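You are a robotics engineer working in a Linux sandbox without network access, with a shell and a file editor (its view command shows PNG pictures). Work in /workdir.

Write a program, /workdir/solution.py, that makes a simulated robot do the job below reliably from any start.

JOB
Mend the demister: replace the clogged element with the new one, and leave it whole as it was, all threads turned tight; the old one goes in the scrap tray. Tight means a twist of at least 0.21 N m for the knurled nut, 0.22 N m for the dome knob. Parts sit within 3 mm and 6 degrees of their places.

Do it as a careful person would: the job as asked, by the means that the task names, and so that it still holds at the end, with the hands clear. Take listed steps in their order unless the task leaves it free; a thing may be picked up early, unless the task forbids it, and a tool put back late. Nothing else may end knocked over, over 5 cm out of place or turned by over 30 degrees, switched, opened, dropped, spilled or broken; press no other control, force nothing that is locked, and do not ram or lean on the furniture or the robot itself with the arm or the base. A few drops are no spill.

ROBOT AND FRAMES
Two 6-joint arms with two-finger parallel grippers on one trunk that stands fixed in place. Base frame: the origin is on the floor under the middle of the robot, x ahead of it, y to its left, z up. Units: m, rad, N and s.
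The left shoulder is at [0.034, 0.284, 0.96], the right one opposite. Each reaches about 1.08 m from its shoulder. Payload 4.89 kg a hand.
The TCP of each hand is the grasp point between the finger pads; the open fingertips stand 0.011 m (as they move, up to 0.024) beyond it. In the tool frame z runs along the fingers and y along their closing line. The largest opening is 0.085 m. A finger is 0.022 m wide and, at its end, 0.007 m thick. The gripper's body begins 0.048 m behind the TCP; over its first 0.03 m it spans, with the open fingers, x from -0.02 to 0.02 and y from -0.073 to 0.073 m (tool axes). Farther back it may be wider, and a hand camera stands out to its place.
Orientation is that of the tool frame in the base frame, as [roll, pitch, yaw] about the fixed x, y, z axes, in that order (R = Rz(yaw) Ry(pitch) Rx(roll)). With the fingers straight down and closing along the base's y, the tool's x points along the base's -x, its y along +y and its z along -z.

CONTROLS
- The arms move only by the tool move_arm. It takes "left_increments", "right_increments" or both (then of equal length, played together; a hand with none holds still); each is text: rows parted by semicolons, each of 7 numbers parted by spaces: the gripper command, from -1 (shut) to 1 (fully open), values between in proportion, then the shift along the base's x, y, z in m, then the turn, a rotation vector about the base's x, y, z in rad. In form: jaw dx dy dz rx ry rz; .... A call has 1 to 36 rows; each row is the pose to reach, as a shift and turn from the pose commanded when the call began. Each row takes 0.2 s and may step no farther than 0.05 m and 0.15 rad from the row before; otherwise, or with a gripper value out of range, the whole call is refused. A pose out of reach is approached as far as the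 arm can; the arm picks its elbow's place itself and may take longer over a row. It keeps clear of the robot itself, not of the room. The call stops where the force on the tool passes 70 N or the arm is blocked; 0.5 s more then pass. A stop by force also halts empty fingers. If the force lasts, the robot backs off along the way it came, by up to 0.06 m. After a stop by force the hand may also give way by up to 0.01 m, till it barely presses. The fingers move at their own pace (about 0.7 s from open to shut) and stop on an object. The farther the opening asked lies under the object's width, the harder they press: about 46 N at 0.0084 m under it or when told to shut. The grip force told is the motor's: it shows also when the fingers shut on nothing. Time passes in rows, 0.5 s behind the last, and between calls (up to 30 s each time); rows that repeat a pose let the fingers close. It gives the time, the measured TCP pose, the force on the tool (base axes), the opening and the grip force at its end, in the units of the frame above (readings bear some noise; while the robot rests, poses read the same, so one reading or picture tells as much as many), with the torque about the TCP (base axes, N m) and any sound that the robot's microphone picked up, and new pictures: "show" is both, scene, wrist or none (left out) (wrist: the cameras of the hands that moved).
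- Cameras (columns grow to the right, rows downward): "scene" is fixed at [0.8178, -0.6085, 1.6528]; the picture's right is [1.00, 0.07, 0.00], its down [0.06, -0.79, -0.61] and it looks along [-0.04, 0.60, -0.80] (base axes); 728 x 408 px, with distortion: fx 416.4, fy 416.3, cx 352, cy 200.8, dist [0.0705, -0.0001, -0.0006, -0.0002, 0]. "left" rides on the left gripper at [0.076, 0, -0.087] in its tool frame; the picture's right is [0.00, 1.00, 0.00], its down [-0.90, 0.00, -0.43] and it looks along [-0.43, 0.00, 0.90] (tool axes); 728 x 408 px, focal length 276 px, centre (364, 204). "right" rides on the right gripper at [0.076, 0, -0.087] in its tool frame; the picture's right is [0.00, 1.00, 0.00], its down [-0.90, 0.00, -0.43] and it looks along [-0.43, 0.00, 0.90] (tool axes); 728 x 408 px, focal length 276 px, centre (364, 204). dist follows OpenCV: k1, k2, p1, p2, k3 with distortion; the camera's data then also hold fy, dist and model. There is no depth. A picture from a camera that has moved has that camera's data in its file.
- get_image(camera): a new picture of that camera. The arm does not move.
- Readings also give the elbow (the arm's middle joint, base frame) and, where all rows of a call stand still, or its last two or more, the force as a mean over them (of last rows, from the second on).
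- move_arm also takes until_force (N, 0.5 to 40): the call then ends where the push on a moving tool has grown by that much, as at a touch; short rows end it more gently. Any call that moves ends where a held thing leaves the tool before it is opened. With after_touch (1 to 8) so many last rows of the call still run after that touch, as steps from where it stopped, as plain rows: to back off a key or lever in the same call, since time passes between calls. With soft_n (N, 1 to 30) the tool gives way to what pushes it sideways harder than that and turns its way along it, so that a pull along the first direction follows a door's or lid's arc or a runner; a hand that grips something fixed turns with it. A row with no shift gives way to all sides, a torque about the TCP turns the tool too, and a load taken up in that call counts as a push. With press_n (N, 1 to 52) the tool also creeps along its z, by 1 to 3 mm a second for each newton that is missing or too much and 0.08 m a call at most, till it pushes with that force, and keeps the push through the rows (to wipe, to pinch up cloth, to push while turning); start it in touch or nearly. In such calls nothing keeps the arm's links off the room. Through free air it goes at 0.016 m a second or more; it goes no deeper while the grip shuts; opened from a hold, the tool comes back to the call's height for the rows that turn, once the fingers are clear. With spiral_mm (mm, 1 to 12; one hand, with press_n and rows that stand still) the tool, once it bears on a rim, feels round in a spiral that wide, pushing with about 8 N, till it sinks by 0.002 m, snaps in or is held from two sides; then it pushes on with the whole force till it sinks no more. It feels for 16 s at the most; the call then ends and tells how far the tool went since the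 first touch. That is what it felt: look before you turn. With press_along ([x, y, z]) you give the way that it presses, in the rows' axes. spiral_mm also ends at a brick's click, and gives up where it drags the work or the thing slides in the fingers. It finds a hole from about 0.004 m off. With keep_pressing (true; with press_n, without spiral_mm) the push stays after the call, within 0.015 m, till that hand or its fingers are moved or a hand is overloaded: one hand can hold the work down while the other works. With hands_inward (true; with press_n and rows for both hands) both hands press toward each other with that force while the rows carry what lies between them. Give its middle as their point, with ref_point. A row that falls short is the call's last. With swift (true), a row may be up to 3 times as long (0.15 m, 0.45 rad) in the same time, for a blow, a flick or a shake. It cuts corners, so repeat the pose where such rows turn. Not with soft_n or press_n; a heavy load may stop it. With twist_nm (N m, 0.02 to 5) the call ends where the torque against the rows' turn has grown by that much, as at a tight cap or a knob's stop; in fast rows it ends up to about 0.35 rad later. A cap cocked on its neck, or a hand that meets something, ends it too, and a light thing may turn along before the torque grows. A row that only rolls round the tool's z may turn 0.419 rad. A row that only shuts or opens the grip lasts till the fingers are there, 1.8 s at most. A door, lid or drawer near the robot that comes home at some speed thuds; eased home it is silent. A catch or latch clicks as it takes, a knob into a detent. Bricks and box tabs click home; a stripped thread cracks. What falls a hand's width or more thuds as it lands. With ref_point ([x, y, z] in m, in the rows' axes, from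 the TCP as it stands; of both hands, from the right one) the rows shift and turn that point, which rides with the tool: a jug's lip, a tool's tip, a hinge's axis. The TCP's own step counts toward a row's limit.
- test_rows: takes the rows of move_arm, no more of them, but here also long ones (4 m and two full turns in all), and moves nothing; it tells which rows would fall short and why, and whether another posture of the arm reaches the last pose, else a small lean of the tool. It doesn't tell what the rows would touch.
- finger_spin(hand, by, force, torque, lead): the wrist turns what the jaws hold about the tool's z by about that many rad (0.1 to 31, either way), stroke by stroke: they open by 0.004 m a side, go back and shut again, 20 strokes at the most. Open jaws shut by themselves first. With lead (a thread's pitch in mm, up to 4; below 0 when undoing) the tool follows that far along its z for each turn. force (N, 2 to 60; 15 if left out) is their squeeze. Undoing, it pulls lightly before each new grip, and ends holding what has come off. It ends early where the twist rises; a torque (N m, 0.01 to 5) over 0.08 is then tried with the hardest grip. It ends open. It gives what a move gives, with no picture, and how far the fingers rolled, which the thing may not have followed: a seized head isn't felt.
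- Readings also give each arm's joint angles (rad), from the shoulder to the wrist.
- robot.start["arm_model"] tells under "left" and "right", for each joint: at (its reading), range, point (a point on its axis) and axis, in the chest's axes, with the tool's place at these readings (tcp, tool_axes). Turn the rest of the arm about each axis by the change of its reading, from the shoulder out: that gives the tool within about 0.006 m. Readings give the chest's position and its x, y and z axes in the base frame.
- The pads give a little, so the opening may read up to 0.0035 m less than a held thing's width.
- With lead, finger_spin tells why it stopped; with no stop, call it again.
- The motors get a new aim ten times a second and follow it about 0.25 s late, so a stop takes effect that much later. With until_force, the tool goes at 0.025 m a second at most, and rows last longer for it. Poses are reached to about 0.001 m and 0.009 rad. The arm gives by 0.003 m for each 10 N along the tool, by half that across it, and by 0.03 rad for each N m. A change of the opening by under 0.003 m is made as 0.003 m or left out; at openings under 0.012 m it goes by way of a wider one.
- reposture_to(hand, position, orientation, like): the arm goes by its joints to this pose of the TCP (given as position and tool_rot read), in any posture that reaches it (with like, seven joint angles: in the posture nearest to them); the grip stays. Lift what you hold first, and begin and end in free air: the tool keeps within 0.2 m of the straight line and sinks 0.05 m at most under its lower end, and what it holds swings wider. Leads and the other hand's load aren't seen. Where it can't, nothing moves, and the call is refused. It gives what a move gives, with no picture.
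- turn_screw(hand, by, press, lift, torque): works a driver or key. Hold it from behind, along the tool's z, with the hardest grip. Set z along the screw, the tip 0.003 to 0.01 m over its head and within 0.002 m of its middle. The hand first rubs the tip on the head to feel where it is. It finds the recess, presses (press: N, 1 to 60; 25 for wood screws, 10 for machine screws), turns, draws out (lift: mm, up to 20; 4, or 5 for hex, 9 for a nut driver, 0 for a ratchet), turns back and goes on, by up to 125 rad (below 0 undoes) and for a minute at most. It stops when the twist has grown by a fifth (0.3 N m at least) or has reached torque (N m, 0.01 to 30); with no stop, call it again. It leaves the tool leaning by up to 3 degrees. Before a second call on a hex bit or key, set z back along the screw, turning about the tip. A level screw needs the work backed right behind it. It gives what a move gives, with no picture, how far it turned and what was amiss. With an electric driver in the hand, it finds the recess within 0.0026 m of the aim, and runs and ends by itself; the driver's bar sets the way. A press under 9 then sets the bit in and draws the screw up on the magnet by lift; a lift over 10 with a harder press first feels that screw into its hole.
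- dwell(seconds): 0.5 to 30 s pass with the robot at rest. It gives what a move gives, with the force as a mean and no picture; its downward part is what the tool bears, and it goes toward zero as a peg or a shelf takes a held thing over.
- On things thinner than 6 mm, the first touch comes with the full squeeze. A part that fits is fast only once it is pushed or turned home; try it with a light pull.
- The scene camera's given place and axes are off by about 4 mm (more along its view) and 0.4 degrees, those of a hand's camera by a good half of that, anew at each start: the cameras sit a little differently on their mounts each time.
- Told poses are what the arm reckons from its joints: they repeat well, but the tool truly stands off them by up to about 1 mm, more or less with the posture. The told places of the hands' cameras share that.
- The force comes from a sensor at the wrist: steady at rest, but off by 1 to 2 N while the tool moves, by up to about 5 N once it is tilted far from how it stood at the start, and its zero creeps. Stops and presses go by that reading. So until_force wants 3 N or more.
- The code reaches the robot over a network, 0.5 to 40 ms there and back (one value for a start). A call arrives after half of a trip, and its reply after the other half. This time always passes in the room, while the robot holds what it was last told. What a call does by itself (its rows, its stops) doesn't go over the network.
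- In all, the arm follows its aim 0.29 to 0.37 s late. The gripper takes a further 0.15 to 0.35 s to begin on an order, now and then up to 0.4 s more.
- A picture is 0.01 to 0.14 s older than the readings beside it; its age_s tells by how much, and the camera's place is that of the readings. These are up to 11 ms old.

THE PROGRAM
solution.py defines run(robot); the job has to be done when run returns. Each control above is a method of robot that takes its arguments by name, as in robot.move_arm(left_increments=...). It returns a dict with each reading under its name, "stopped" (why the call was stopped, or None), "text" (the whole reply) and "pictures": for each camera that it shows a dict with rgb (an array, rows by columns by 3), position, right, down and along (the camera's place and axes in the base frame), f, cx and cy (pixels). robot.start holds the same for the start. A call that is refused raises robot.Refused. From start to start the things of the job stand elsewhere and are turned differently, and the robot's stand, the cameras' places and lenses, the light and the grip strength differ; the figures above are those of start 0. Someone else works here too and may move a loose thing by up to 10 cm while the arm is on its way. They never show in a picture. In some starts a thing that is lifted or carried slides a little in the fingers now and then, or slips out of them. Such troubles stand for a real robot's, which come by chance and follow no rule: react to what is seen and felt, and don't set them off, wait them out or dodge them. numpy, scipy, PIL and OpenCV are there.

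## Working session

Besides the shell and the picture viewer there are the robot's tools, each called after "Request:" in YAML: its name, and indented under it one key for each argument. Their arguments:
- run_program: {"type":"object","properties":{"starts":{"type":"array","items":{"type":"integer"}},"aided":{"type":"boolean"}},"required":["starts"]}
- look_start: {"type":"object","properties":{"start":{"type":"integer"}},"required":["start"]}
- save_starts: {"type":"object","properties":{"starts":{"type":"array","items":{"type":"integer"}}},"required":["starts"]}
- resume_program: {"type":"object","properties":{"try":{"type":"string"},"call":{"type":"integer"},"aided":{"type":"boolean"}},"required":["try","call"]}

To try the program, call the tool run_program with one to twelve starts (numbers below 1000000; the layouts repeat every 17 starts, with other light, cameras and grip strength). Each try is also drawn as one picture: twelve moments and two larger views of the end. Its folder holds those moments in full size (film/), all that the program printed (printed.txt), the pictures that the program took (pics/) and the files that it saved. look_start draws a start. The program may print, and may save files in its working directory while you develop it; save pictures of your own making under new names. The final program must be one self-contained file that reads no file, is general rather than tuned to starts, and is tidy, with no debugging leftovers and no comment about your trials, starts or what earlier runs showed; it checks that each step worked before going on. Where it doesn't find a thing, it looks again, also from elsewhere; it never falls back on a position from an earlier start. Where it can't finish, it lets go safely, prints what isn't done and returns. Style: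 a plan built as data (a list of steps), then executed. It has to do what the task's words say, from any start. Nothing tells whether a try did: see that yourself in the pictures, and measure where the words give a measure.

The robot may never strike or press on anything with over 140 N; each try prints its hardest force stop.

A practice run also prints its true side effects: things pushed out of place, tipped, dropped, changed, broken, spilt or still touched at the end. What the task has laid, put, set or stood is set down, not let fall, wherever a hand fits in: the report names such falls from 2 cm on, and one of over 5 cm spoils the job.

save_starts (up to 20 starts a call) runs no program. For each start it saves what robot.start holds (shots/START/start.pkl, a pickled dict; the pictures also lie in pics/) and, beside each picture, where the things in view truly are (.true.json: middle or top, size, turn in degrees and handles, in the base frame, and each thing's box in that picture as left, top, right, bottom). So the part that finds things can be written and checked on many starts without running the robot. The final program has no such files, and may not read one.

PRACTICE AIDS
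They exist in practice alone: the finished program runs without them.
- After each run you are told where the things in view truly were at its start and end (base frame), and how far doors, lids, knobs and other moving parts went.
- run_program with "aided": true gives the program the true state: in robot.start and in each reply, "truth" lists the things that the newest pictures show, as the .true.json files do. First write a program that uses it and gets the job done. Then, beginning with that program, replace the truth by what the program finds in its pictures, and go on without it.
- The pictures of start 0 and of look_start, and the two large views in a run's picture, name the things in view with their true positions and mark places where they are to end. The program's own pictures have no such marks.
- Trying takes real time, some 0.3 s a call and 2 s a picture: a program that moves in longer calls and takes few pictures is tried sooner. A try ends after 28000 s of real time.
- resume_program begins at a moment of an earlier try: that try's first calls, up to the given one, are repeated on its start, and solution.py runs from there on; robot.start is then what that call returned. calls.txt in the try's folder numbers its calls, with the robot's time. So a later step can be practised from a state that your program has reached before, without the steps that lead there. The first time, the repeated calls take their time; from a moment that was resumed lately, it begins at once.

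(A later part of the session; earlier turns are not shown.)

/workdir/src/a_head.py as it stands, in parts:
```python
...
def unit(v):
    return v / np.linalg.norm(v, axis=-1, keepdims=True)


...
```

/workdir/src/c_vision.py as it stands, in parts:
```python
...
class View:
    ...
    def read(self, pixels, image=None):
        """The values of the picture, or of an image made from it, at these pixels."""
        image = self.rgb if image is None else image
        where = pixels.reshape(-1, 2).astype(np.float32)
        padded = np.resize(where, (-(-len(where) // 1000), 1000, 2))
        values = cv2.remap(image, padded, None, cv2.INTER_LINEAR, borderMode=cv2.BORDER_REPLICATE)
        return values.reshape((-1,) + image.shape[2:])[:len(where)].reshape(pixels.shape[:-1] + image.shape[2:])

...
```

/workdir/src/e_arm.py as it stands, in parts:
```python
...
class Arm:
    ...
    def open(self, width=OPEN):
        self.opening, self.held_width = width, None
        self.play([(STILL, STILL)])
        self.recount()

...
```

View /workdir/pics/m.png

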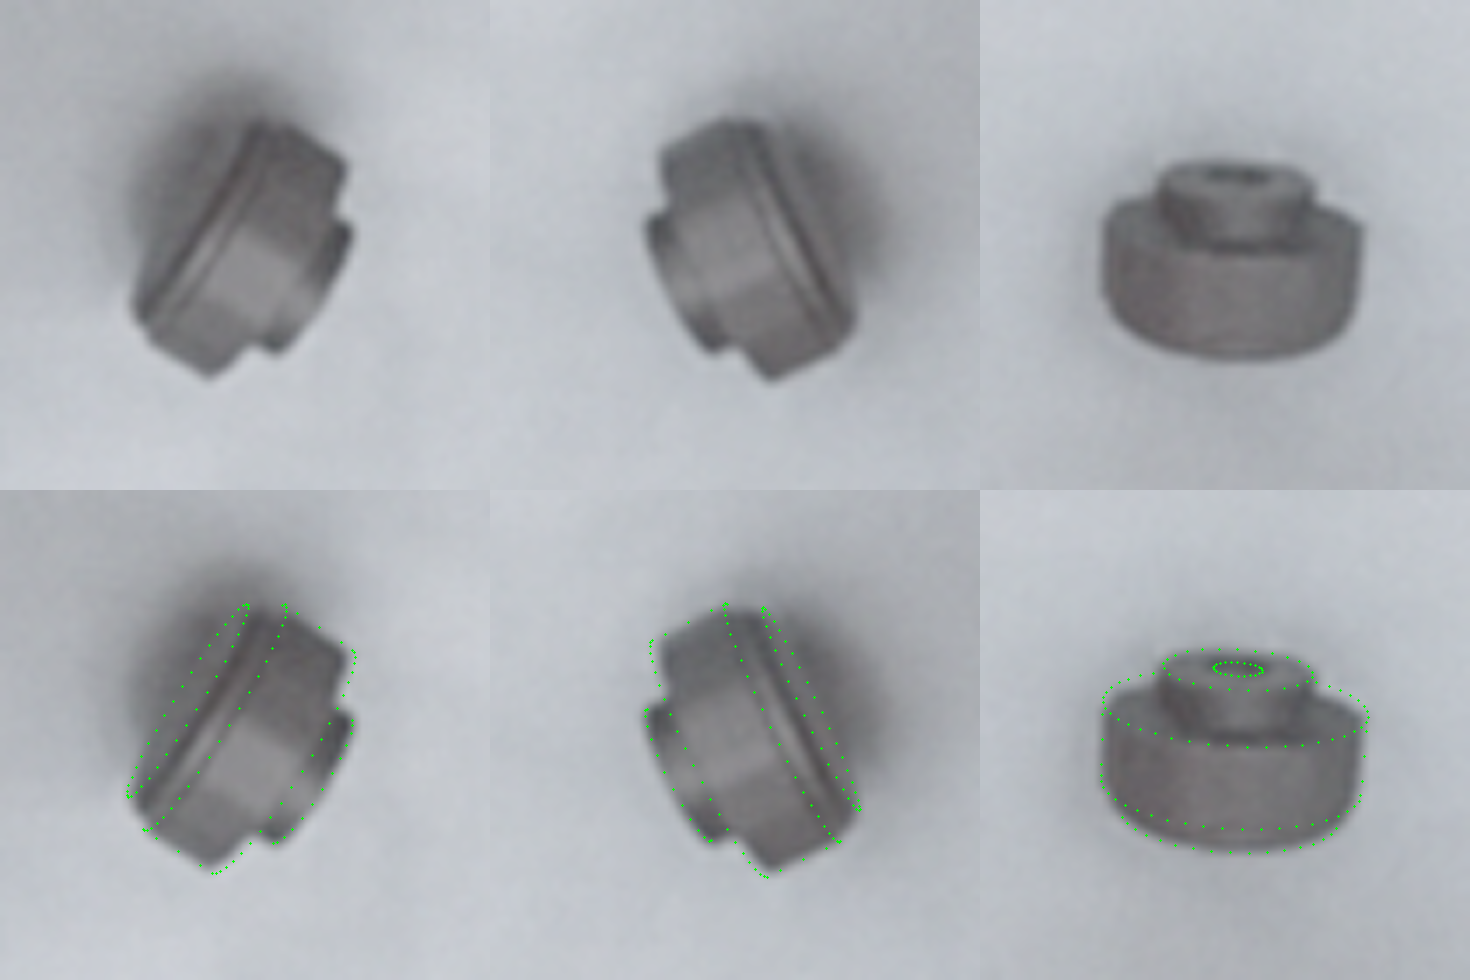

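```bash
cd /workdir && cat > dev/t23.py <<'E'
exec(open('/workdir/dev/t18.py').read().split("if __name__")[0])
import re
# collect accepted inspections of tipped parts
sets=[]
for d in sorted(glob.glob('runs/018_start*')):
    lines=open(d+'/log.txt').read().split('\n'); pics=[]; step=None; i=0
    while i<len(lines):
        l=lines[i]
        m=re.match(r'==== STEP (\d+) (.*) call',l)
        if m: step=m.group(2)
        m=re.match(r'#(\d+) PIC right look<close_views',l)
        if m:
            pics.append(int(m.group(1)))
            fits=[]
            while lines[i+1].strip().startswith('fit'):
                i+=1; m=re.search(r'foot \[(.*?)\] axis \[(.*?)\] support (\S+) n (\d+)',lines[i])
                fits.append((np.array(m.group(1).split(),float),unit(np.array(m.group(2).split(),float)),float(m.group(3)),int(m.group(4))))
            if fits:
                b=max(fits,key=lambda f:(f[2]-0.55)*f[3]); sets.append((d,step,pics[-3:],b))
        i+=1
pickle.dump(sets,open('dev/insp.pkl','wb'))
for d,step,p,b in sets: print(d[5:],step[:22],p[0],b[0],'tilt %.0f'%np.degrees(np.arccos(b[1][2])),b[2],b[3])
E
python dev/t23.py
```

```text
018_start102 unscrew the dome knob 90 [ 0.9082 -0.1632  0.7567] tilt 89 0.31 338
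018_start102 unscrew the dome knob 98 [0.6762 0.0154 0.7564] tilt 91 0.66 343
018_start102 unscrew the dome knob 108 [0.6761 0.0153 0.7565] tilt 91 0.62 344
018_start102 unscrew the dome knob 125 [ 0.8694 -0.0978  0.7583] tilt 89 0.38 332
018_start102 unscrew the dome knob 133 [0.9621 0.1558 0.7565] tilt 90 0.59 167
018_start102 unscrew the dome knob 141 [ 0.7897 -0.0128  0.7561] tilt 89 0.3 327
018_start102 unscrew the dome knob 151 [0.6763 0.0154 0.7563] tilt 91 0.62 344
018_start102 unscrew the dome knob 159 [ 0.9061 -0.0803  0.757 ] tilt 91 0.21 344
018_start102 unscrew the dome knob 168 [ 0.87   -0.0979  0.7582] tilt 90 0.39 332
018_start102 unscrew the dome knob 176 [0.9753 0.1443 0.7564] tilt 89 0.54 167
018_start102 unscrew the dome knob 184 [ 0.8577 -0.0764  0.7563] tilt 89 0.38 346
018_start104 unscrew the dome knob 101 [ 0.6234 -0.0623  0.757 ] tilt 91 0.73 375
018_start104 unscrew the dome knob 114 [ 0.6234 -0.0623  0.7569] tilt 91 0.76 375
018_start104 unscrew the dome knob 137 [ 0.6182 -0.0741  0.7401] tilt 0 0.78 336
018_start104 lift the dome off 195 [0.712  0.0442 0.7804] tilt 90 0.87 1037
018_start104 lift the dome off 218 [0.6617 0.0424 0.7391] tilt 0 0.87 1174
018_start104 unscrew the knurled nu 315 [ 0.7944 -0.2801  0.7536] tilt 90 0.9 263
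018_start104 unscrew the knurled nu 328 [ 0.7943 -0.2801  0.7536] tilt 90 0.91 245
018_start104 unscrew the knurled nu 341 [ 0.7943 -0.2801  0.7536] tilt 90 0.89 246
018_start104 unscrew the knurled nu 354 [ 0.7947 -0.2801  0.7536] tilt 90 0.89 246
018_start104 unscrew the knurled nu 367 [ 0.7943 -0.2801  0.7532] tilt 90 0.91 246
018_start104 unscrew the knurled nu 377 [ 0.7944 -0.28    0.7539] tilt 90 0.91 246
018_start104 unscrew the knurled nu 400 [ 0.8095 -0.2807  0.7393] tilt 0 0.94 252
018_start104 lift the clamp plate o 465 [ 0.5224 -0.052   0.7531] tilt 180 0.77 374
018_start104 lift the clamp plate o 487 [ 0.5674 -0.0147  0.7565] tilt 140 0.29 363
018_start104 lift the clamp plate o 497 [ 0.5719 -0.0085  0.753 ] tilt 180 0.82 376
018_start104 lift the clamp plate o 520 [ 0.5728 -0.0203  0.7558] tilt 140 0.3 361
018_start104 lift the clamp plate o 530 [ 0.5803 -0.02    0.7536] tilt 179 0.77 377
018_start104 lift the clamp plate o 553 [ 0.5674 -0.0141  0.7564] tilt 140 0.32 362
018_start104 lift the clamp plate o 563 [ 0.5721 -0.0082  0.7531] tilt 180 0.82 375
018_start104 lift the clamp plate o 585 [ 0.5721 -0.0157  0.7569] tilt 141 0.22 362
018_start104 lift the clamp plate o 595 [ 0.5841 -0.0109  0.753 ] tilt 180 0.77 373
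018_start104 lift the clamp plate o 620 [ 0.5697 -0.0118  0.757 ] tilt 139 0.23 363
018_start104 lift the clamp plate o 630 [ 0.5846 -0.008   0.753 ] tilt 180 0.78 376
018_start104 lift the clamp plate o 652 [ 0.5667 -0.0113  0.7566] tilt 139 0.25 365
018_start104 lift the clamp plate o 662 [ 0.5758 -0.0024  0.7531] tilt 180 0.84 375
018_start104 lift the clamp plate o 685 [ 0.5718 -0.0165  0.7543] tilt 141 0.38 358
018_start106 unscrew the dome knob 94 [ 0.6511 -0.061   0.7578] tilt 91 0.78 346
018_start106 unscrew the dome knob 116 [ 0.6464 -0.0732  0.7403] tilt 0 0.81 339
018_start106 lift the dome off 172 [ 0.7424 -0.0133  0.7813] tilt 90 0.88 1016
018_start106 lift the dome off 194 [0.7046 0.0154 0.7398] tilt 0 0.88 1177
018_start106 unscrew the knurled nu 290 [ 0.6105 -0.1398  0.754 ] tilt 90 0.88 299
018_start106 unscrew the knurled nu 314 [ 0.5972 -0.1417  0.754 ] tilt 179 0.79 343
018_start106 unscrew the knurled nu 337 [ 0.5981 -0.1498  0.7539] tilt 90 0.83 277
018_start106 unscrew the knurled nu 361 [ 0.5934 -0.1427  0.7402] tilt 0 0.96 252
018_start106 lift the clamp plate o 437 [ 0.7199 -0.2731  0.7403] tilt 1 0.92 495
018_start106 put the clogged elemen 496 [ 0.5931 -0.0935  0.7648] tilt 90 0.81 689
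018_start106 put the clogged elemen 518 [ 0.5732 -0.0813  0.7398] tilt 0 0.87 662
018_start106 fit the new element 576 [ 0.8813 -0.3118  0.7667] tilt 94 0.33 657
018_start106 fit the new element 584 [ 0.6562 -0.2163  0.7653] tilt 90 0.86 622
018_start106 fit the new element 606 [ 0.6392 -0.2025  0.7391] tilt 0 0.87 661
018_start106 screw the knurled nut  658 [ 0.6606 -0.2192  0.7401] tilt 0 0.96 252
018_start109 unscrew the dome knob 90 [ 0.6837 -0.0522  0.7572] tilt 90 0.78 345
018_start109 unscrew the dome knob 101 [ 0.6839 -0.0522  0.7575] tilt 91 0.78 343
018_start109 unscrew the dome knob 112 [ 0.6837 -0.0521  0.7577] tilt 90 0.8 345
018_start109 unscrew the dome knob 123 [ 0.6838 -0.0521  0.7575] tilt 90 0.77 345
018_start109 unscrew the dome knob 134 [ 0.6839 -0.0521  0.7574] tilt 91 0.81 344
018_start109 unscrew the dome knob 144 [ 0.6838 -0.0521  0.7574] tilt 91 0.78 345
018_start109 unscrew the dome knob 168 [ 0.6759 -0.0466  0.7401] tilt 0 0.85 336
018_start109 lift the dome off 224 [ 0.8227 -0.2272  0.7814] tilt 91 0.92 1003
018_start109 lift the dome off 246 [ 0.8032 -0.2701  0.7397] tilt 0 0.91 1174
018_start109 unscrew the knurled nu 348 [ 0.6313 -0.1073  0.754 ] tilt 90 0.91 258
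018_start109 unscrew the knurled nu 370 [ 0.6264 -0.1123  0.7399] tilt 0 0.94 250
018_start109 lift the clamp plate o 415 [0.7724 0.0272 0.7392] tilt 0 0.98 491
018_start109 lift the clamp plate o 448 [0.7739 0.0147 0.74  ] tilt 0 0.99 491
018_start109 put the clogged elemen 506 [ 0.6219 -0.057   0.7648] tilt 90 0.85 686
018_start109 put the clogged elemen 529 [ 0.6041 -0.0467  0.7395] tilt 0 0.93 651
018_start109 fit the new element 587 [ 0.921  -0.3076  0.7648] tilt 90 0.46 628
018_start109 fit the new element 595 [ 0.6547 -0.1693  0.7648] tilt 89 0.87 650
018_start109 fit the new element 616 [ 0.6749 -0.1698  0.7389] tilt 0 0.88 648
018_start112 unscrew the dome knob 91 [ 0.8537 -0.3053  0.7582] tilt 90 0.47 329
018_start112 unscrew the dome knob 99 [ 0.6861 -0.0641  0.7574] tilt 91 0.75 346
018_start112 unscrew the dome knob 110 [ 0.686 -0.064  0.757] tilt 91 0.77 346
018_start112 unscrew the dome knob 121 [ 0.686  -0.0639  0.7577] tilt 91 0.79 347
018_start112 unscrew the dome knob 132 [ 0.686 -0.064  0.757] tilt 90 0.76 350
018_start112 unscrew the dome knob 143 [ 0.686  -0.0639  0.7574] tilt 91 0.74 347
018_start112 unscrew the dome knob 153 [ 0.686  -0.0639  0.7571] tilt 91 0.78 344
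018_start112 unscrew the dome knob 175 [ 0.6949 -0.0467  0.7406] tilt 0 0.79 341
018_start112 lift the dome off 236 [0.7574 0.0518 0.8383] tilt 179 0.19 648
018_start112 lift the dome off 245 [1.0155 0.0058 0.828 ] tilt 140 0.57 290
018_start112 lift the dome off 253 [0.9906 0.0198 0.7834] tilt 91 0.51 336
018_start112 lift the dome off 262 [0.7783 0.0152 0.7809] tilt 90 0.9 989
018_start112 lift the dome off 287 [0.742  0.0456 0.7389] tilt 0 0.77 1177
018_start112 unscrew the knurled nu 383 [ 0.7101 -0.1197  0.754 ] tilt 90 0.88 275
018_start112 unscrew the knurled nu 396 [ 0.9197 -0.2645  0.7527] tilt 89 0.39 289
018_start112 unscrew the knurled nu 404 [ 0.7102 -0.1198  0.7538] tilt 90 0.84 275
018_start112 unscrew the knurled nu 426 [ 0.7097 -0.1224  0.7395] tilt 0 0.94 252
018_start112 unscrew the knurled nu 443 [ 0.7085 -0.1197  0.7394] tilt 0 0.94 252
018_start112 lift the clamp plate o 519 [ 0.8022 -0.2394  0.7532] tilt 180 0.8 377
018_start112 lift the clamp plate o 542 [ 0.8171 -0.212   0.7565] tilt 141 0.34 362
018_start112 lift the clamp plate o 552 [ 0.8253 -0.2109  0.7535] tilt 179 0.81 377
018_start112 lift the clamp plate o 576 [ 0.8133 -0.2109  0.7534] tilt 179 0.79 375
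018_start112 lift the clamp plate o 592 [ 0.8134 -0.2109  0.7535] tilt 180 0.81 378
018_start112 lift the clamp plate o 616 [ 0.8168 -0.2145  0.754 ] tilt 179 0.77 375
018_start112 lift the clamp plate o 642 [ 0.8163 -0.2174  0.7533] tilt 180 0.79 375
018_start112 lift the clamp plate o 668 [ 0.8116 -0.219   0.7538] tilt 180 0.79 375
018_start112 lift the clamp plate o 694 [ 0.8155 -0.2033  0.7563] tilt 140 0.41 363
018_start112 lift the clamp plate o 704 [ 0.8222 -0.2061  0.7535] tilt 179 0.78 376
018_start112 lift the clamp plate o 725 [ 0.8223 -0.2062  0.7538] tilt 180 0.81 377
018_start112 lift the clamp plate o 746 [ 0.8223 -0.2063  0.7535] tilt 180 0.82 377
018_start113 unscrew the dome knob 91 [ 0.746  -0.0781  0.7578] tilt 91 0.76 339
018_start113 unscrew the dome knob 102 [ 0.7459 -0.0781  0.7579] tilt 91 0.74 339
018_start113 unscrew the dome knob 113 [ 0.7461 -0.0781  0.7578] tilt 91 0.75 341
018_start113 unscrew the dome knob 124 [ 0.7462 -0.078   0.758 ] tilt 91 0.76 340
018_start113 unscrew the dome knob 135 [ 0.7461 -0.0781  0.758 ] tilt 92 0.72 341
018_start113 unscrew the dome knob 145 [ 0.7461 -0.078   0.7577] tilt 91 0.76 339
018_start113 unscrew the dome knob 169 [ 0.7179 -0.0913  0.7408] tilt 0 0.8 331
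018_start117 unscrew the dome knob 75 [ 0.6139 -0.1073  0.7418] tilt 0 0.78 345
018_start117 unscrew the dome knob 92 [ 0.6133 -0.1073  0.7417] tilt 0 0.77 344
018_start117 lift the dome off 150 [ 0.677  -0.0084  0.7803] tilt 88 0.36 1006
018_start117 lift the dome off 158 [ 0.7423 -0.0468  0.7825] tilt 90 0.88 1003
018_start117 lift the dome off 175 [ 0.7425 -0.0466  0.7826] tilt 90 0.86 1007
018_start117 lift the dome off 197 [ 0.7035 -0.0172  0.7415] tilt 0 0.88 1181
018_start117 unscrew the knurled nu 297 [ 0.5462 -0.2248  0.7552] tilt 179 0.82 342
018_start117 unscrew the knurled nu 320 [ 0.5844 -0.224   0.7554] tilt 90 0.84 272
```

```bash
cd /workdir && f(){ awk -v a=$2 -v b=$3 '/^#/{n=substr($1,2)+0} n>=a&&n<=b' runs/$1/log.txt | grep -v "best_place\|<close_views" | sed 's/stopped in row/STOP/; s/(right hand): the force on the tool changed by as much as was asked.*//' | cut -c1-200; }; f 018_start113 200 260 | head -70; echo ......; f 018_start117 55 75;  echo ......; f 018_start117 270 345 | grep -v "fit foot"
```

```text
#200 t424 rt862 move<travel<set_down<park  p[0.6055, -0.1768, 0.8729] q6 -2.42 F[0.5, -0.1, 0.4] Tz 0.00 w 0.0000 g22 STOP 5 (right hand): the held thing left the tool; the commanded pose is now the m
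!!!! DROPPED ('slipped out of the fingers',) move<travel<set_down<park
#201 PIC scene _dropped<move<travel<set_down | clamp plate [0.764, -0.226, 0.819] tilt 0 yaw -45.0; filter dome [0.412, -0.233, 0.729] tilt 142 yaw -101.0; knurled nut [0.764, -0.226, 0.833] tilt 0 ya
#202 PIC right _dropped<move<travel<set_down | filter dome [0.408, -0.234, 0.717] tilt 136 yaw -99.0
#203 t426 rt867 open<transfer  p[0.6053, -0.1767, 0.8727] q6 -2.42 F[0.3, 0.0, 0.8] Tz 0.00 w 0.0571 g0 heard: thud, thud
#204 PIC right look<other_views<seek<take | filter dome [0.68, -1.009, 0.042] tilt 90 yaw -87.0
#205 t434 rt886 move<travel<other_views<seek  p[0.5321, -0.2097, 1.1] q6 0.00 F[0.1, 0.2, -0.2] Tz -0.01 w 0.0571 g0 
#206 t436 rt887 move<travel<other_views<seek  p[0.5322, -0.2097, 1.0999] q6 0.00 F[0.1, 0.4, -0.2] Tz -0.01 w 0.0571 g0 
#207 PIC right look<other_views<seek<take | filter dome [0.815, -1.767, 0.042] tilt 90 yaw 38.0
#208 t441 rt898 move<travel<other_views<seek  p[0.5322, -0.2097, 1.1] q6 1.40 F[0.4, 0.6, -0.4] Tz -0.01 w 0.0571 g0 
#209 PIC right look<other_views<seek<take | 
#216 t462 rt937 move<travel<other_views<seek  p[0.5316, -0.2092, 1.0999] q6 -1.40 F[0.7, 0.0, -0.2] Tz -0.01 w 0.0571 g0 
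#217 PIC right look<other_views<seek<take | 
#218 t469 rt952 move<travel<other_views<seek  p[0.5318, -0.209, 1.1] q6 1.15 F[0.1, 0.6, -0.4] Tz -0.01 w 0.0571 g0 
#219 t473 rt958 move<travel<other_views<seek  p[0.5318, -0.209, 1.1] q6 2.60 F[0.5, 0.4, -0.1] Tz -0.01 w 0.0571 g0 
#220 PIC right look<other_views<seek<take | 
#221 t476 rt966 open<let_go  p[0.5318, -0.209, 1.1] q6 2.60 F[0.3, 0.6, 0.0] Tz 0.00 w 0.0731 g0 
#222 t477 rt968 move<let_go  p[0.5318, -0.209, 1.1] q6 2.60 F[0.3, 0.5, 0.0] Tz -0.01 w 0.0731 g0 
......
#55 t118 rt250 move<regrip<unscrew<take  p[0.7277, -0.1923, 0.9015] q6 -2.90 F[-0.1, 0.1, -0.1] Tz 0.01 w 0.0456 g0 
#56 t122 rt255 roll<regrip<unscrew<take  p[0.7277, -0.192, 0.9011] q6 2.90 F[0.4, -0.3, -0.2] Tz -0.01 w 0.0456 g0 
#57 t124 rt260 shut<grasp<regrip<unscrew  p[0.7276, -0.1915, 0.9012] q6 2.90 F[-2.9, -0.1, 0.4] Tz -0.03 w 0.0360 g39 
#58 t128 rt270 roll<stroke<unscrew<take  p[0.7275, -0.1913, 0.9021] q6 -2.90 F[-2.6, 1.6, -3.4] Tz -0.03 w 0.0360 g38 
#59 t130 rt273 open<regrip<unscrew<take  p[0.7275, -0.1914, 0.9021] q6 -2.91 F[0.2, -0.2, -0.4] Tz 0.00 w 0.0456 g0 
#60 t131 rt276 move<regrip<unscrew<take  p[0.7285, -0.192, 0.9042] q6 -2.90 F[0.1, 0.2, -0.1] Tz -0.01 w 0.0456 g0 
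#61 t132 rt277 move<regrip<unscrew<take  p[0.7274, -0.191, 0.9018] q6 -2.90 F[0.1, 0.1, -0.2] Tz 0.00 w 0.0456 g0 
#62 t136 rt283 roll<regrip<unscrew<take  p[0.7274, -0.191, 0.9016] q6 2.90 F[-0.1, -0.3, -0.4] Tz 0.00 w 0.0456 g0 
#63 t137 rt286 shut<grasp<regrip<unscrew  p[0.7275, -0.1913, 0.9019] q6 2.90 F[0.2, 0.1, -0.2] Tz -0.01 w 0.0356 g39 
#64 t142 rt296 roll<stroke<unscrew<take  p[0.7274, -0.1913, 0.9058] q6 -2.90 F[0.1, 0.0, -0.6] Tz -0.02 w 0.0356 g39 
#65 t143 rt299 feel<take<transfer {'until_force': 15.0} p[0.7276, -0.1913, 0.9291] q6 -2.90 F[-0.2, -0.1, -0.7] Tz -0.03 w 0.0356 g39 
#66 PIC right look<check_hold<take<transfer | dome knob [0.728, -0.191, 0.911] tilt 0 yaw -149.0
       fit foot [ 0.7278 -0.1925  0.9006] axis [-0.003   0.0035  1.    ] support 0.83 n 170
       fit foot [ 0.7281 -0.1926  0.9007] axis [-0.0138  0.0046  0.9999] support 0.86 n 168
#67 t145 rt303 move<travel<carry<park  p[0.6128, -0.1059, 0.9293] q6 -2.84 F[0.3, 0.1, -0.7] Tz -0.02 w 0.0356 g38 
#68 PIC right look<check_hold<carry<park | dome knob [0.614, -0.106, 0.912] tilt 0 yaw -143.0
       fit foot [ 0.6125 -0.1071  0.9003] axis [0.0003 0.0032 1.    ] support 0.79 n 169
       fit foot [ 0.6128 -0.1071  0.9006] axis [-0.0114  0.0032  0.9999] support 0.84 n 170
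#69 t147 rt307 move<travel<set_down<park  p[0.6135, -0.1056, 0.7953] q6 -2.84 F[0.0, 0.0, -0.2] Tz 0.01 w 0.0000 g28 STOP 5 (right hand): the held thing left the tool; the commanded pose is now the me
!!!! DROPPED ('slipped out of the fingers',) move<travel<set_down<park
#70 PIC scene _dropped<move<travel<set_down | dome knob [0.614, -0.106, 0.75] tilt 0 yaw -129.0
#71 PIC right _dropped<move<travel<set_down | 
#72 t148 rt312 open<transfer  p[0.6135, -0.1057, 0.795] q6 -2.84 F[-0.1, 0.3, -0.1] Tz 0.00 w 0.0524 g0 
#73 PIC right look<other_views<seek<take | 
......
#270 t566 rt1151 move<travel<carry<park  p[0.5913, -0.2162, 0.929] q6 -2.88 F[-0.2, 0.5, -0.8] Tz -0.01 w 0.0289 g39 
#271 PIC right look<check_hold<carry<park | knurled nut [0.592, -0.216, 0.908] tilt 0 yaw -161.0
#272 t568 rt1156 move<travel<set_down<park  p[0.5913, -0.216, 0.7941] q6 -2.88 F[-0.3, 0.1, -0.6] Tz -0.01 w 0.0289 g39 
#273 PIC right look<check_hold<set_down<park | knurled nut [0.592, -0.216, 0.773] tilt 0 yaw -161.0
#274 t570 rt1162 feel<set_down<park<transfer {'until_force': 4.0} p[0.5913, -0.2161, 0.7686] q6 -2.88 F[0.0, 0.1, 1.0] Tz 0.01 w 0.0289 g39 STOP 7 
#275 t571 rt1164 open<release<set_down<park  p[0.5913, -0.2161, 0.7686] q6 -2.88 F[-0.1, -0.2, 0.3] Tz 0.00 w 0.0449 g0 
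#276 t572 rt1166 move<release<set_down<park  p[0.591, -0.2162, 0.8184] q6 -2.88 F[0.1, -0.3, -0.5] Tz -0.02 w 0.0449 g0 
#277 PIC right look<sight<release<set_down | knurled nut [0.592, -0.216, 0.747] tilt 0 yaw -161.0
!!!! TOPPLING knurled nut 0 2
#278 t578 rt1174 move<travel<reach_for<<genexpr>  p[0.5769, -0.2314, 0.9294] q6 -0.48 F[0.3, 0.2, -0.4] Tz -0.02 w 0.0449 g0 
#279 t583 rt1181 move<travel<reach_for<<genexpr>  p[0.5605, -0.2493, 0.9289] q6 1.75 F[-0.5, -0.8, -0.6] Tz -0.02 w 0.0449 g0 
#280 t584 rt1183 move<travel<reach_for<<genexpr>  p[0.558, -0.2514, 0.929] q6 2.29 F[-0.9, -1.1, -0.4] Tz 0.02 w 0.0449 g0 
#281 t590 rt1192 feel<reach_for<<genexpr><take {'until_force': 5.0} p[0.5579, -0.2516, 0.8003] q6 2.29 F[-0.6, -1.4, -0.2] Tz 0.08 w 0.0449 g0 
#282 PIC right look<sight<reach_for<<genexpr> | 
#283 t593 rt1197 feel<reach_for<<genexpr><take {'until_force': 5.0} p[0.5839, -0.2252, 0.768] q6 2.39 F[-1.0, -1.2, -0.1] Tz 0.01 w 0.0449 g0 
#284 PIC right look<sight<reach_for<<genexpr> | 
#285 t594 rt1200 move<reach_for<<genexpr><take  p[0.5839, -0.2244, 0.768] q6 2.40 F[-1.4, -1.1, -0.3] Tz -0.03 w 0.0449 g0 
#286 t596 rt1203 shut<grasp<<genexpr><take  p[0.5839, -0.2244, 0.7679] q6 2.40 F[-1.5, -1.3, -0.6] Tz -0.01 w 0.0289 g39 
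#287 t598 rt1208 move<take<transfer  p[0.5844, -0.2242, 0.929] q6 2.40 F[-1.1, -1.3, -1.3] Tz 0.01 w 0.0289 g39 
#288 PIC right look<check_hold<take<transfer | knurled nut [0.593, -0.216, 0.909] tilt 0 yaw -161.0
#289 t603 rt1221 move<travel<transfer  p[0.5733, -0.2214, 0.9295] q6 0.34 F[-0.6, -0.4, -1.1] Tz 0.03 w 0.0289 g39 
#290 t605 rt1224 move<travel<transfer  p[0.5723, -0.221, 0.8165] q6 -0.01 F[-0.7, -0.6, -0.3] Tz 0.05 w 0.0000 g28 heard: thud / STOP 7 (right hand): the held thing left the tool; the commanded pose i
!!!! DROPPED ('slipped out of the fingers',) move<travel<transfer
#291 PIC scene _dropped<move<travel<transfer | knurled nut [0.546, -0.223, 0.747] tilt 180 yaw -135.0
#292 PIC right _dropped<move<travel<transfer | 
#293 t607 rt1229 open<transfer  p[0.5722, -0.221, 0.8161] q6 -0.01 F[-0.7, -0.6, -0.2] Tz 0.06 w 0.0460 g0 
#294 PIC right look<other_views<seek<take | 
#302 t629 rt1267 move<travel<reach_for<<genexpr>  p[0.5009, -0.2432, 0.9292] q6 2.80 F[-0.9, -0.9, 0.0] Tz 0.06 w 0.0460 g0 
#303 t635 rt1275 feel<reach_for<<genexpr><take {'until_force': 5.0} p[0.5007, -0.2435, 0.8001] q6 2.80 F[-1.0, -0.9, -0.2] Tz 0.07 w 0.0460 g0 
#304 PIC right look<sight<reach_for<<genexpr> | 
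#305 t638 rt1280 feel<reach_for<<genexpr><take {'until_force': 5.0} p[0.5354, -0.2289, 0.7682] q6 2.85 F[-1.1, -1.2, -0.5] Tz 0.09 w 0.0460 g0 
#306 PIC right look<sight<reach_for<<genexpr> | 
#307 t639 rt1284 move<reach_for<<genexpr><take  p[0.5366, -0.2288, 0.7681] q6 2.85 F[-1.4, -1.4, -0.6] Tz 0.10 w 0.0460 g0 
#308 t641 rt1288 shut<grasp<<genexpr><take  p[0.5366, -0.2288, 0.7683] q6 2.85 F[-1.2, -1.7, 0.1] Tz 0.13 w 0.0283 g39 
#309 t643 rt1293 move<take<transfer  p[0.5356, -0.2286, 0.9294] q6 2.85 F[-0.9, -1.3, -1.2] Tz 0.10 w 0.0283 g39 
#310 PIC right look<check_hold<take<transfer | knurled nut [0.546, -0.224, 0.908] tilt 180 yaw -136.0
#311 t649 rt1308 move<travel<carry<park  p[0.5633, -0.227, 0.9295] q6 0.56 F[-0.3, 0.0, -0.9] Tz -0.01 w 0.0283 g39 
#312 t651 rt1314 move<travel<carry<park  p[0.5725, -0.2273, 0.9292] q6 -0.31 F[-0.8, -0.7, -0.7] Tz 0.02 w 0.0283 g39 
#313 PIC right look<check_hold<carry<park | knurled nut [0.591, -0.219, 0.917] tilt 92 yaw 107.0
#314 t653 rt1322 move<travel<set_down<park  p[0.5726, -0.2271, 0.7914] q6 -0.31 F[-1.0, -0.6, -0.8] Tz 0.04 w 0.0283 g39 
#315 PIC right look<check_hold<set_down<park | knurled nut [0.591, -0.219, 0.779] tilt 92 yaw 107.0
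#316 t656 rt1329 feel<set_down<park<transfer {'until_force': 4.0} p[0.5719, -0.2261, 0.7659] q6 -0.30 F[-0.9, -0.9, -0.3] Tz 0.05 w 0.0283 g39 STOP 6 
#317 t657 rt1332 open<release<set_down<park  p[0.572, -0.226, 0.7671] q6 -0.30 F[-0.9, -0.8, -0.2] Tz 0.04 w 0.0452 g0 
#318 t658 rt1334 move<release<set_down<park  p[0.5718, -0.2261, 0.8163] q6 -0.30 F[-0.5, -0.4, -0.7] Tz -0.01 w 0.0452 g0 
!!!! DROPPED ('does not stand where it was put',) release<set_down<park<transfer
#325 PIC scene _dropped<release<set_down<park | 
#326 PIC right _dropped<release<set_down<park | 
#327 t676 rt1367 open<transfer  p[0.5935, -0.218, 0.9286] q6 2.10 F[0.1, 0.3, -0.4] Tz -0.02 w 0.0452 g0 
#328 t681 rt1375 move<travel<reach_for<<genexpr>  p[0.6176, -0.2106, 0.9288] q6 -0.20 F[0.2, 0.2, -0.5] Tz -0.04 w 0.0452 g0 
#329 t682 rt1376 move<travel<reach_for<<genexpr>  p[0.6176, -0.2106, 0.9288] q6 -0.20 F[0.1, 0.3, -0.6] Tz -0.03 w 0.0452 g0 
#330 t687 rt1384 feel<reach_for<<genexpr><take {'until_force': 5.0} p[0.618, -0.2106, 0.8161] q6 -0.20 F[0.2, 0.6, -0.3] Tz 0.01 w 0.0452 g0 
#331 PIC right look<sight<reach_for<<genexpr> | 
#332 t690 rt1389 feel<reach_for<<genexpr><take {'until_force': 5.0} p[0.598, -0.2181, 0.77] q6 -0.21 F[0.3, 0.2, -0.1] Tz -0.03 w 0.0452 g0 
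#333 PIC right look<sight<reach_for<<genexpr> | 
#334 t692 rt1394 shut<grasp<<genexpr><take  p[0.5982, -0.2191, 0.77] q6 -0.21 F[0.2, -0.2, -0.1] Tz -0.03 w 0.0283 g38 
#335 t694 rt1399 move<take<transfer  p[0.5984, -0.2187, 0.9291] q6 -0.21 F[0.1, 0.3, -1.0] Tz -0.03 w 0.0000 g28 heard: thud / STOP 8 (right hand): the held thing left the tool; the commanded pose is 
!!!! DROPPED ('slipped out of the fingers',) move<take<transfer
#336 PIC scene _dropped<move<take<transfer | knurled nut [0.458, -0.252, 0.691] tilt 87 yaw 3.0
#337 PIC right _dropped<move<take<transfer | knurled nut [0.448, -0.258, 0.655] tilt 148 yaw 50.0
#338 t696 rt1404 open<transfer  p[0.5985, -0.2187, 0.929] q6 -0.21 F[0.3, 0.1, -0.7] Tz -0.04 w 0.0456 g0 heard: thud, thud, thud, thud
#339 PIC right look<other_views<seek<take | knurled nut [0.198, -1.224, 0.02] tilt 53 yaw 98.0
#340 t699 rt1411 move<travel<other_views<seek  p[0.5281, -0.2451, 1.0997] q6 0.00 F[0.4, 0.5, -0.8] Tz -0.02 w 0.0456 g0 
#341 PIC right look<other_views<seek<take | knurled nut [0.153, -1.268, 0.015] tilt 90 yaw -102.0
#342 t704 rt1420 move<travel<other_views<seek  p[0.5282, -0.2451, 1.0997] q6 1.39 F[0.5, 0.7, -0.5] Tz -0.03 w 0.0456 g0 
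#343 PIC right look<other_views<seek<take | 
#344 t710 rt1431 move<travel<other_views<seek  p[0.5283, -0.2451, 1.0999] q6 -1.16 F[-0.2, 0.1, -0.4] Tz -0.02 w 0.0456 g0 
#345 t712 rt1433 move<travel<other_views<seek  p[0.5284, -0.2451, 1.1] q6 -1.40 F[0.2, 0.1, -0.6] Tz -0.03 w 0.0456 g0 
```

```bash
cd /workdir && f(){ awk -v a=$2 -v b=$3 '/^#/{n=substr($1,2)+0} n>=a&&n<=b' runs/$1/log.txt | grep -v "best_place\|<close_views" | sed 's/stopped in row/STOP/; s/(right hand): the force on the tool changed by as much as was asked.*//' | cut -c1-300; }; f 018_start113 188 203; grep -h -B1 -A3 "DROPPED ('slipped" runs/01[578]_start*/log.txt | grep -v "fit foot" | sed 's/stopped in row/STOP/; s/(right hand).*//' | cut -c1-210
```

```text
#188 t406 rt817 move<release<set_down<park  p[0.7207, -0.0917, 0.8179] q6 -2.34 F[0.3, 0.2, -0.7] Tz -0.02 w 0.0527 g0 
#189 PIC right look<sight<release<set_down | dome knob [0.72, -0.092, 0.75] tilt 0 yaw -43.0
       fit foot [ 0.7204 -0.0909  0.7402] axis [0. 0. 1.] support 0.78 n 175
==== STEP 6 lift the dome off call 189
#190 t408 rt823 move<travel<reach_for<<genexpr>  p[0.7652, -0.2258, 0.9285] q6 -2.40 F[-0.1, 0.7, 0.1] Tz 0.00 w 0.0568 g0 
#191 t409 rt825 feel<reach_for<<genexpr><take {'until_force': 5.0} p[0.7653, -0.2258, 0.9244] q6 -2.40 F[0.2, 0.4, 0.3] Tz 0.00 w 0.0568 g0 
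#192 PIC right look<sight<reach_for<<genexpr> | 
       fit foot [ 0.7645 -0.2263  0.7682] axis [0. 0. 1.] support 0.88 n 410
#193 t412 rt830 feel<reach_for<<genexpr><take {'until_force': 5.0} p[0.7651, -0.2269, 0.8745] q6 -2.40 F[0.3, 0.2, 0.7] Tz 0.00 w 0.0568 g0 
#194 PIC right look<sight<reach_for<<genexpr> | 
       fit foot [ 0.7648 -0.2264  0.7682] axis [0. 0. 1.] support 0.83 n 404
#195 t414 rt836 shut<grasp<<genexpr><take  p[0.765, -0.227, 0.8746] q6 -2.41 F[-0.6, 0.4, 0.6] Tz 0.00 w 0.0394 g42 
#196 t420 rt850 feel<take<transfer {'until_force': 15.0} p[0.765, -0.227, 1.0062] q6 -2.41 F[0.0, 0.3, -3.3] Tz -0.01 w 0.0394 g42 
#197 PIC right look<check_hold<take<transfer | filter dome [0.764, -0.227, 0.95] tilt 0 yaw -45.0; clogged element [0.764, -0.226, 0.79] tilt 0 yaw -45.0
       fit foot [ 0.7645 -0.2258  0.8988] axis [-0.0016  0.0012  1.    ] support 0.90 n 353
       fit foot [ 0.7648 -0.2261  0.8985] axis [-0.0069  0.0053  1.    ] support 0.87 n 353
#198 t422 rt857 move<travel<carry<park  p[0.6059, -0.1771, 1.0059] q6 -2.42 F[0.5, -0.2, -2.8] Tz -0.01 w 0.0394 g41 
#199 PIC right look<check_hold<carry<park | filter dome [0.605, -0.177, 0.95] tilt 0 yaw -38.0
       fit foot [ 0.6055 -0.1761  0.8982] axis [-0.0019  0.0011  1.    ] support 0.87 n 350
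       fit foot [ 0.6057 -0.1763  0.8979] axis [-0.0058  0.0034  1.    ] support 0.86 n 351
#200 t424 rt862 move<travel<set_down<park  p[0.6055, -0.1768, 0.8729] q6 -2.42 F[0.5, -0.1, 0.4] Tz 0.00 w 0.0000 g22 STOP 5 (right hand): the held thing left the tool; the commanded pose is now the measured one
!!!! DROPPED ('slipped out of the fingers',) move<travel<set_down<park
#201 PIC scene _dropped<move<travel<set_down | clamp plate [0.764, -0.226, 0.819] tilt 0 yaw -45.0; filter dome [0.412, -0.233, 0.729] tilt 142 yaw -101.0; knurled nut [0.764, -0.226, 0.833] tilt 0 yaw -45.0
#202 PIC right _dropped<move<travel<set_down | filter dome [0.408, -0.234, 0.717] tilt 136 yaw -99.0
#203 t426 rt867 open<transfer  p[0.6053, -0.1767, 0.8727] q6 -2.42 F[0.3, 0.0, 0.8] Tz 0.00 w 0.0571 g0 heard: thud, thud
#437 t946 rt1820 move<take<transfer  p[0.7094, -0.1218, 0.9278] q6 2.47 F[-0.8, -0.5, -0.1] Tz -0.01 w 0.0000 g22 heard: thud / STOP 8 
!!!! DROPPED ('slipped out of the fingers',) move<take<transfer
#438 PIC scene _dropped<move<take<transfer | knurled nut [0.71, -0.122, 0.749] tilt 0 yaw -143.0
#439 PIC right _dropped<move<take<transfer | knurled nut [0.71, -0.122, 0.75] tilt 0 yaw -143.0
#440 t948 rt1824 open<transfer  p[0.7095, -0.1218, 0.9279] q6 2.47 F[-0.6, -0.5, -0.4] Tz -0.02 w 0.0452 g0 
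--
#758 t1604 rt3009 move<take<transfer  p[0.8184, -0.1993, 0.8946] q6 1.25 F[0.7, 0.1, -1.1] Tz -0.06 w 0.0156 g2 STOP 6 
!!!! DROPPED ('slipped out of the fingers',) move<take<transfer
#759 PIC scene _dropped<move<take<transfer | clamp plate [0.904, -0.184, 0.761] tilt 41 yaw -170.0; scrap tray [0.975, -0.233, 0.744] tilt None yaw 139.0; scrap tray [0.975, -0.233, 0.755] tilt 0 yaw 139.0
#760 PIC right _dropped<move<take<transfer | 
#761 t1606 rt3014 open<transfer  p[0.8187, -0.1995, 0.8948] q6 1.25 F[0.9, 0.6, -1.2] Tz -0.08 w 0.0668 g0 
--
#200 t424 rt862 move<travel<set_down<park  p[0.6055, -0.1768, 0.8729] q6 -2.42 F[0.5, -0.1, 0.4] Tz 0.00 w 0.0000 g22 STOP 5 
!!!! DROPPED ('slipped out of the fingers',) move<travel<set_down<park
#201 PIC scene _dropped<move<travel<set_down | clamp plate [0.764, -0.226, 0.819] tilt 0 yaw -45.0; filter dome [0.412, -0.233, 0.729] tilt 142 yaw -101.0; knurled nut [0.764, -0.226, 0.833] tilt 0 yaw -45.0
#202 PIC right _dropped<move<travel<set_down | filter dome [0.408, -0.234, 0.717] tilt 136 yaw -99.0
#203 t426 rt867 open<transfer  p[0.6053, -0.1767, 0.8727] q6 -2.42 F[0.3, 0.0, 0.8] Tz 0.00 w 0.0571 g0 heard: thud, thud
--
#69 t147 rt307 move<travel<set_down<park  p[0.6135, -0.1056, 0.7953] q6 -2.84 F[0.0, 0.0, -0.2] Tz 0.01 w 0.0000 g28 STOP 5 
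!!!! DROPPED ('slipped out of the fingers',) move<travel<set_down<park
#70 PIC scene _dropped<move<travel<set_down | dome knob [0.614, -0.106, 0.75] tilt 0 yaw -129.0
#71 PIC right _dropped<move<travel<set_down | 
#72 t148 rt312 open<transfer  p[0.6135, -0.1057, 0.795] q6 -2.84 F[-0.1, 0.3, -0.1] Tz 0.00 w 0.0524 g0 
--
#86 t178 rt365 move<take<transfer  p[0.6136, -0.1073, 0.9291] q6 2.00 F[0.3, -0.2, -0.5] Tz -0.02 w 0.0000 g24 STOP 8 
!!!! DROPPED ('slipped out of the fingers',) move<take<transfer
#87 PIC scene _dropped<move<take<transfer | dome knob [0.613, -0.106, 0.753] tilt 0 yaw -169.0
#88 PIC right _dropped<move<take<transfer | dome knob [0.613, -0.106, 0.754] tilt 0 yaw -169.0
#89 t180 rt370 open<transfer  p[0.6136, -0.1073, 0.9292] q6 2.00 F[0.1, -0.1, -0.7] Tz 0.00 w 0.0528 g0 
--
#290 t605 rt1224 move<travel<transfer  p[0.5723, -0.221, 0.8165] q6 -0.01 F[-0.7, -0.6, -0.3] Tz 0.05 w 0.0000 g28 heard: thud / STOP 7 
!!!! DROPPED ('slipped out of the fingers',) move<travel<transfer
#291 PIC scene _dropped<move<travel<transfer | knurled nut [0.546, -0.223, 0.747] tilt 180 yaw -135.0
#292 PIC right _dropped<move<travel<transfer | 
#293 t607 rt1229 open<transfer  p[0.5722, -0.221, 0.8161] q6 -0.01 F[-0.7, -0.6, -0.2] Tz 0.06 w 0.0460 g0 
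--
#335 t694 rt1399 move<take<transfer  p[0.5984, -0.2187, 0.9291] q6 -0.21 F[0.1, 0.3, -1.0] Tz -0.03 w 0.0000 g28 heard: thud / STOP 8 
!!!! DROPPED ('slipped out of the fingers',) move<take<transfer
#336 PIC scene _dropped<move<take<transfer | knurled nut [0.458, -0.252, 0.691] tilt 87 yaw 3.0
#337 PIC right _dropped<move<take<transfer | knurled nut [0.448, -0.258, 0.655] tilt 148 yaw 50.0
#338 t696 rt1404 open<transfer  p[0.5985, -0.2187, 0.929] q6 -0.21 F[0.3, 0.1, -0.7] Tz -0.04 w 0.0456 g0 heard: thud, thud, thud, thud
```

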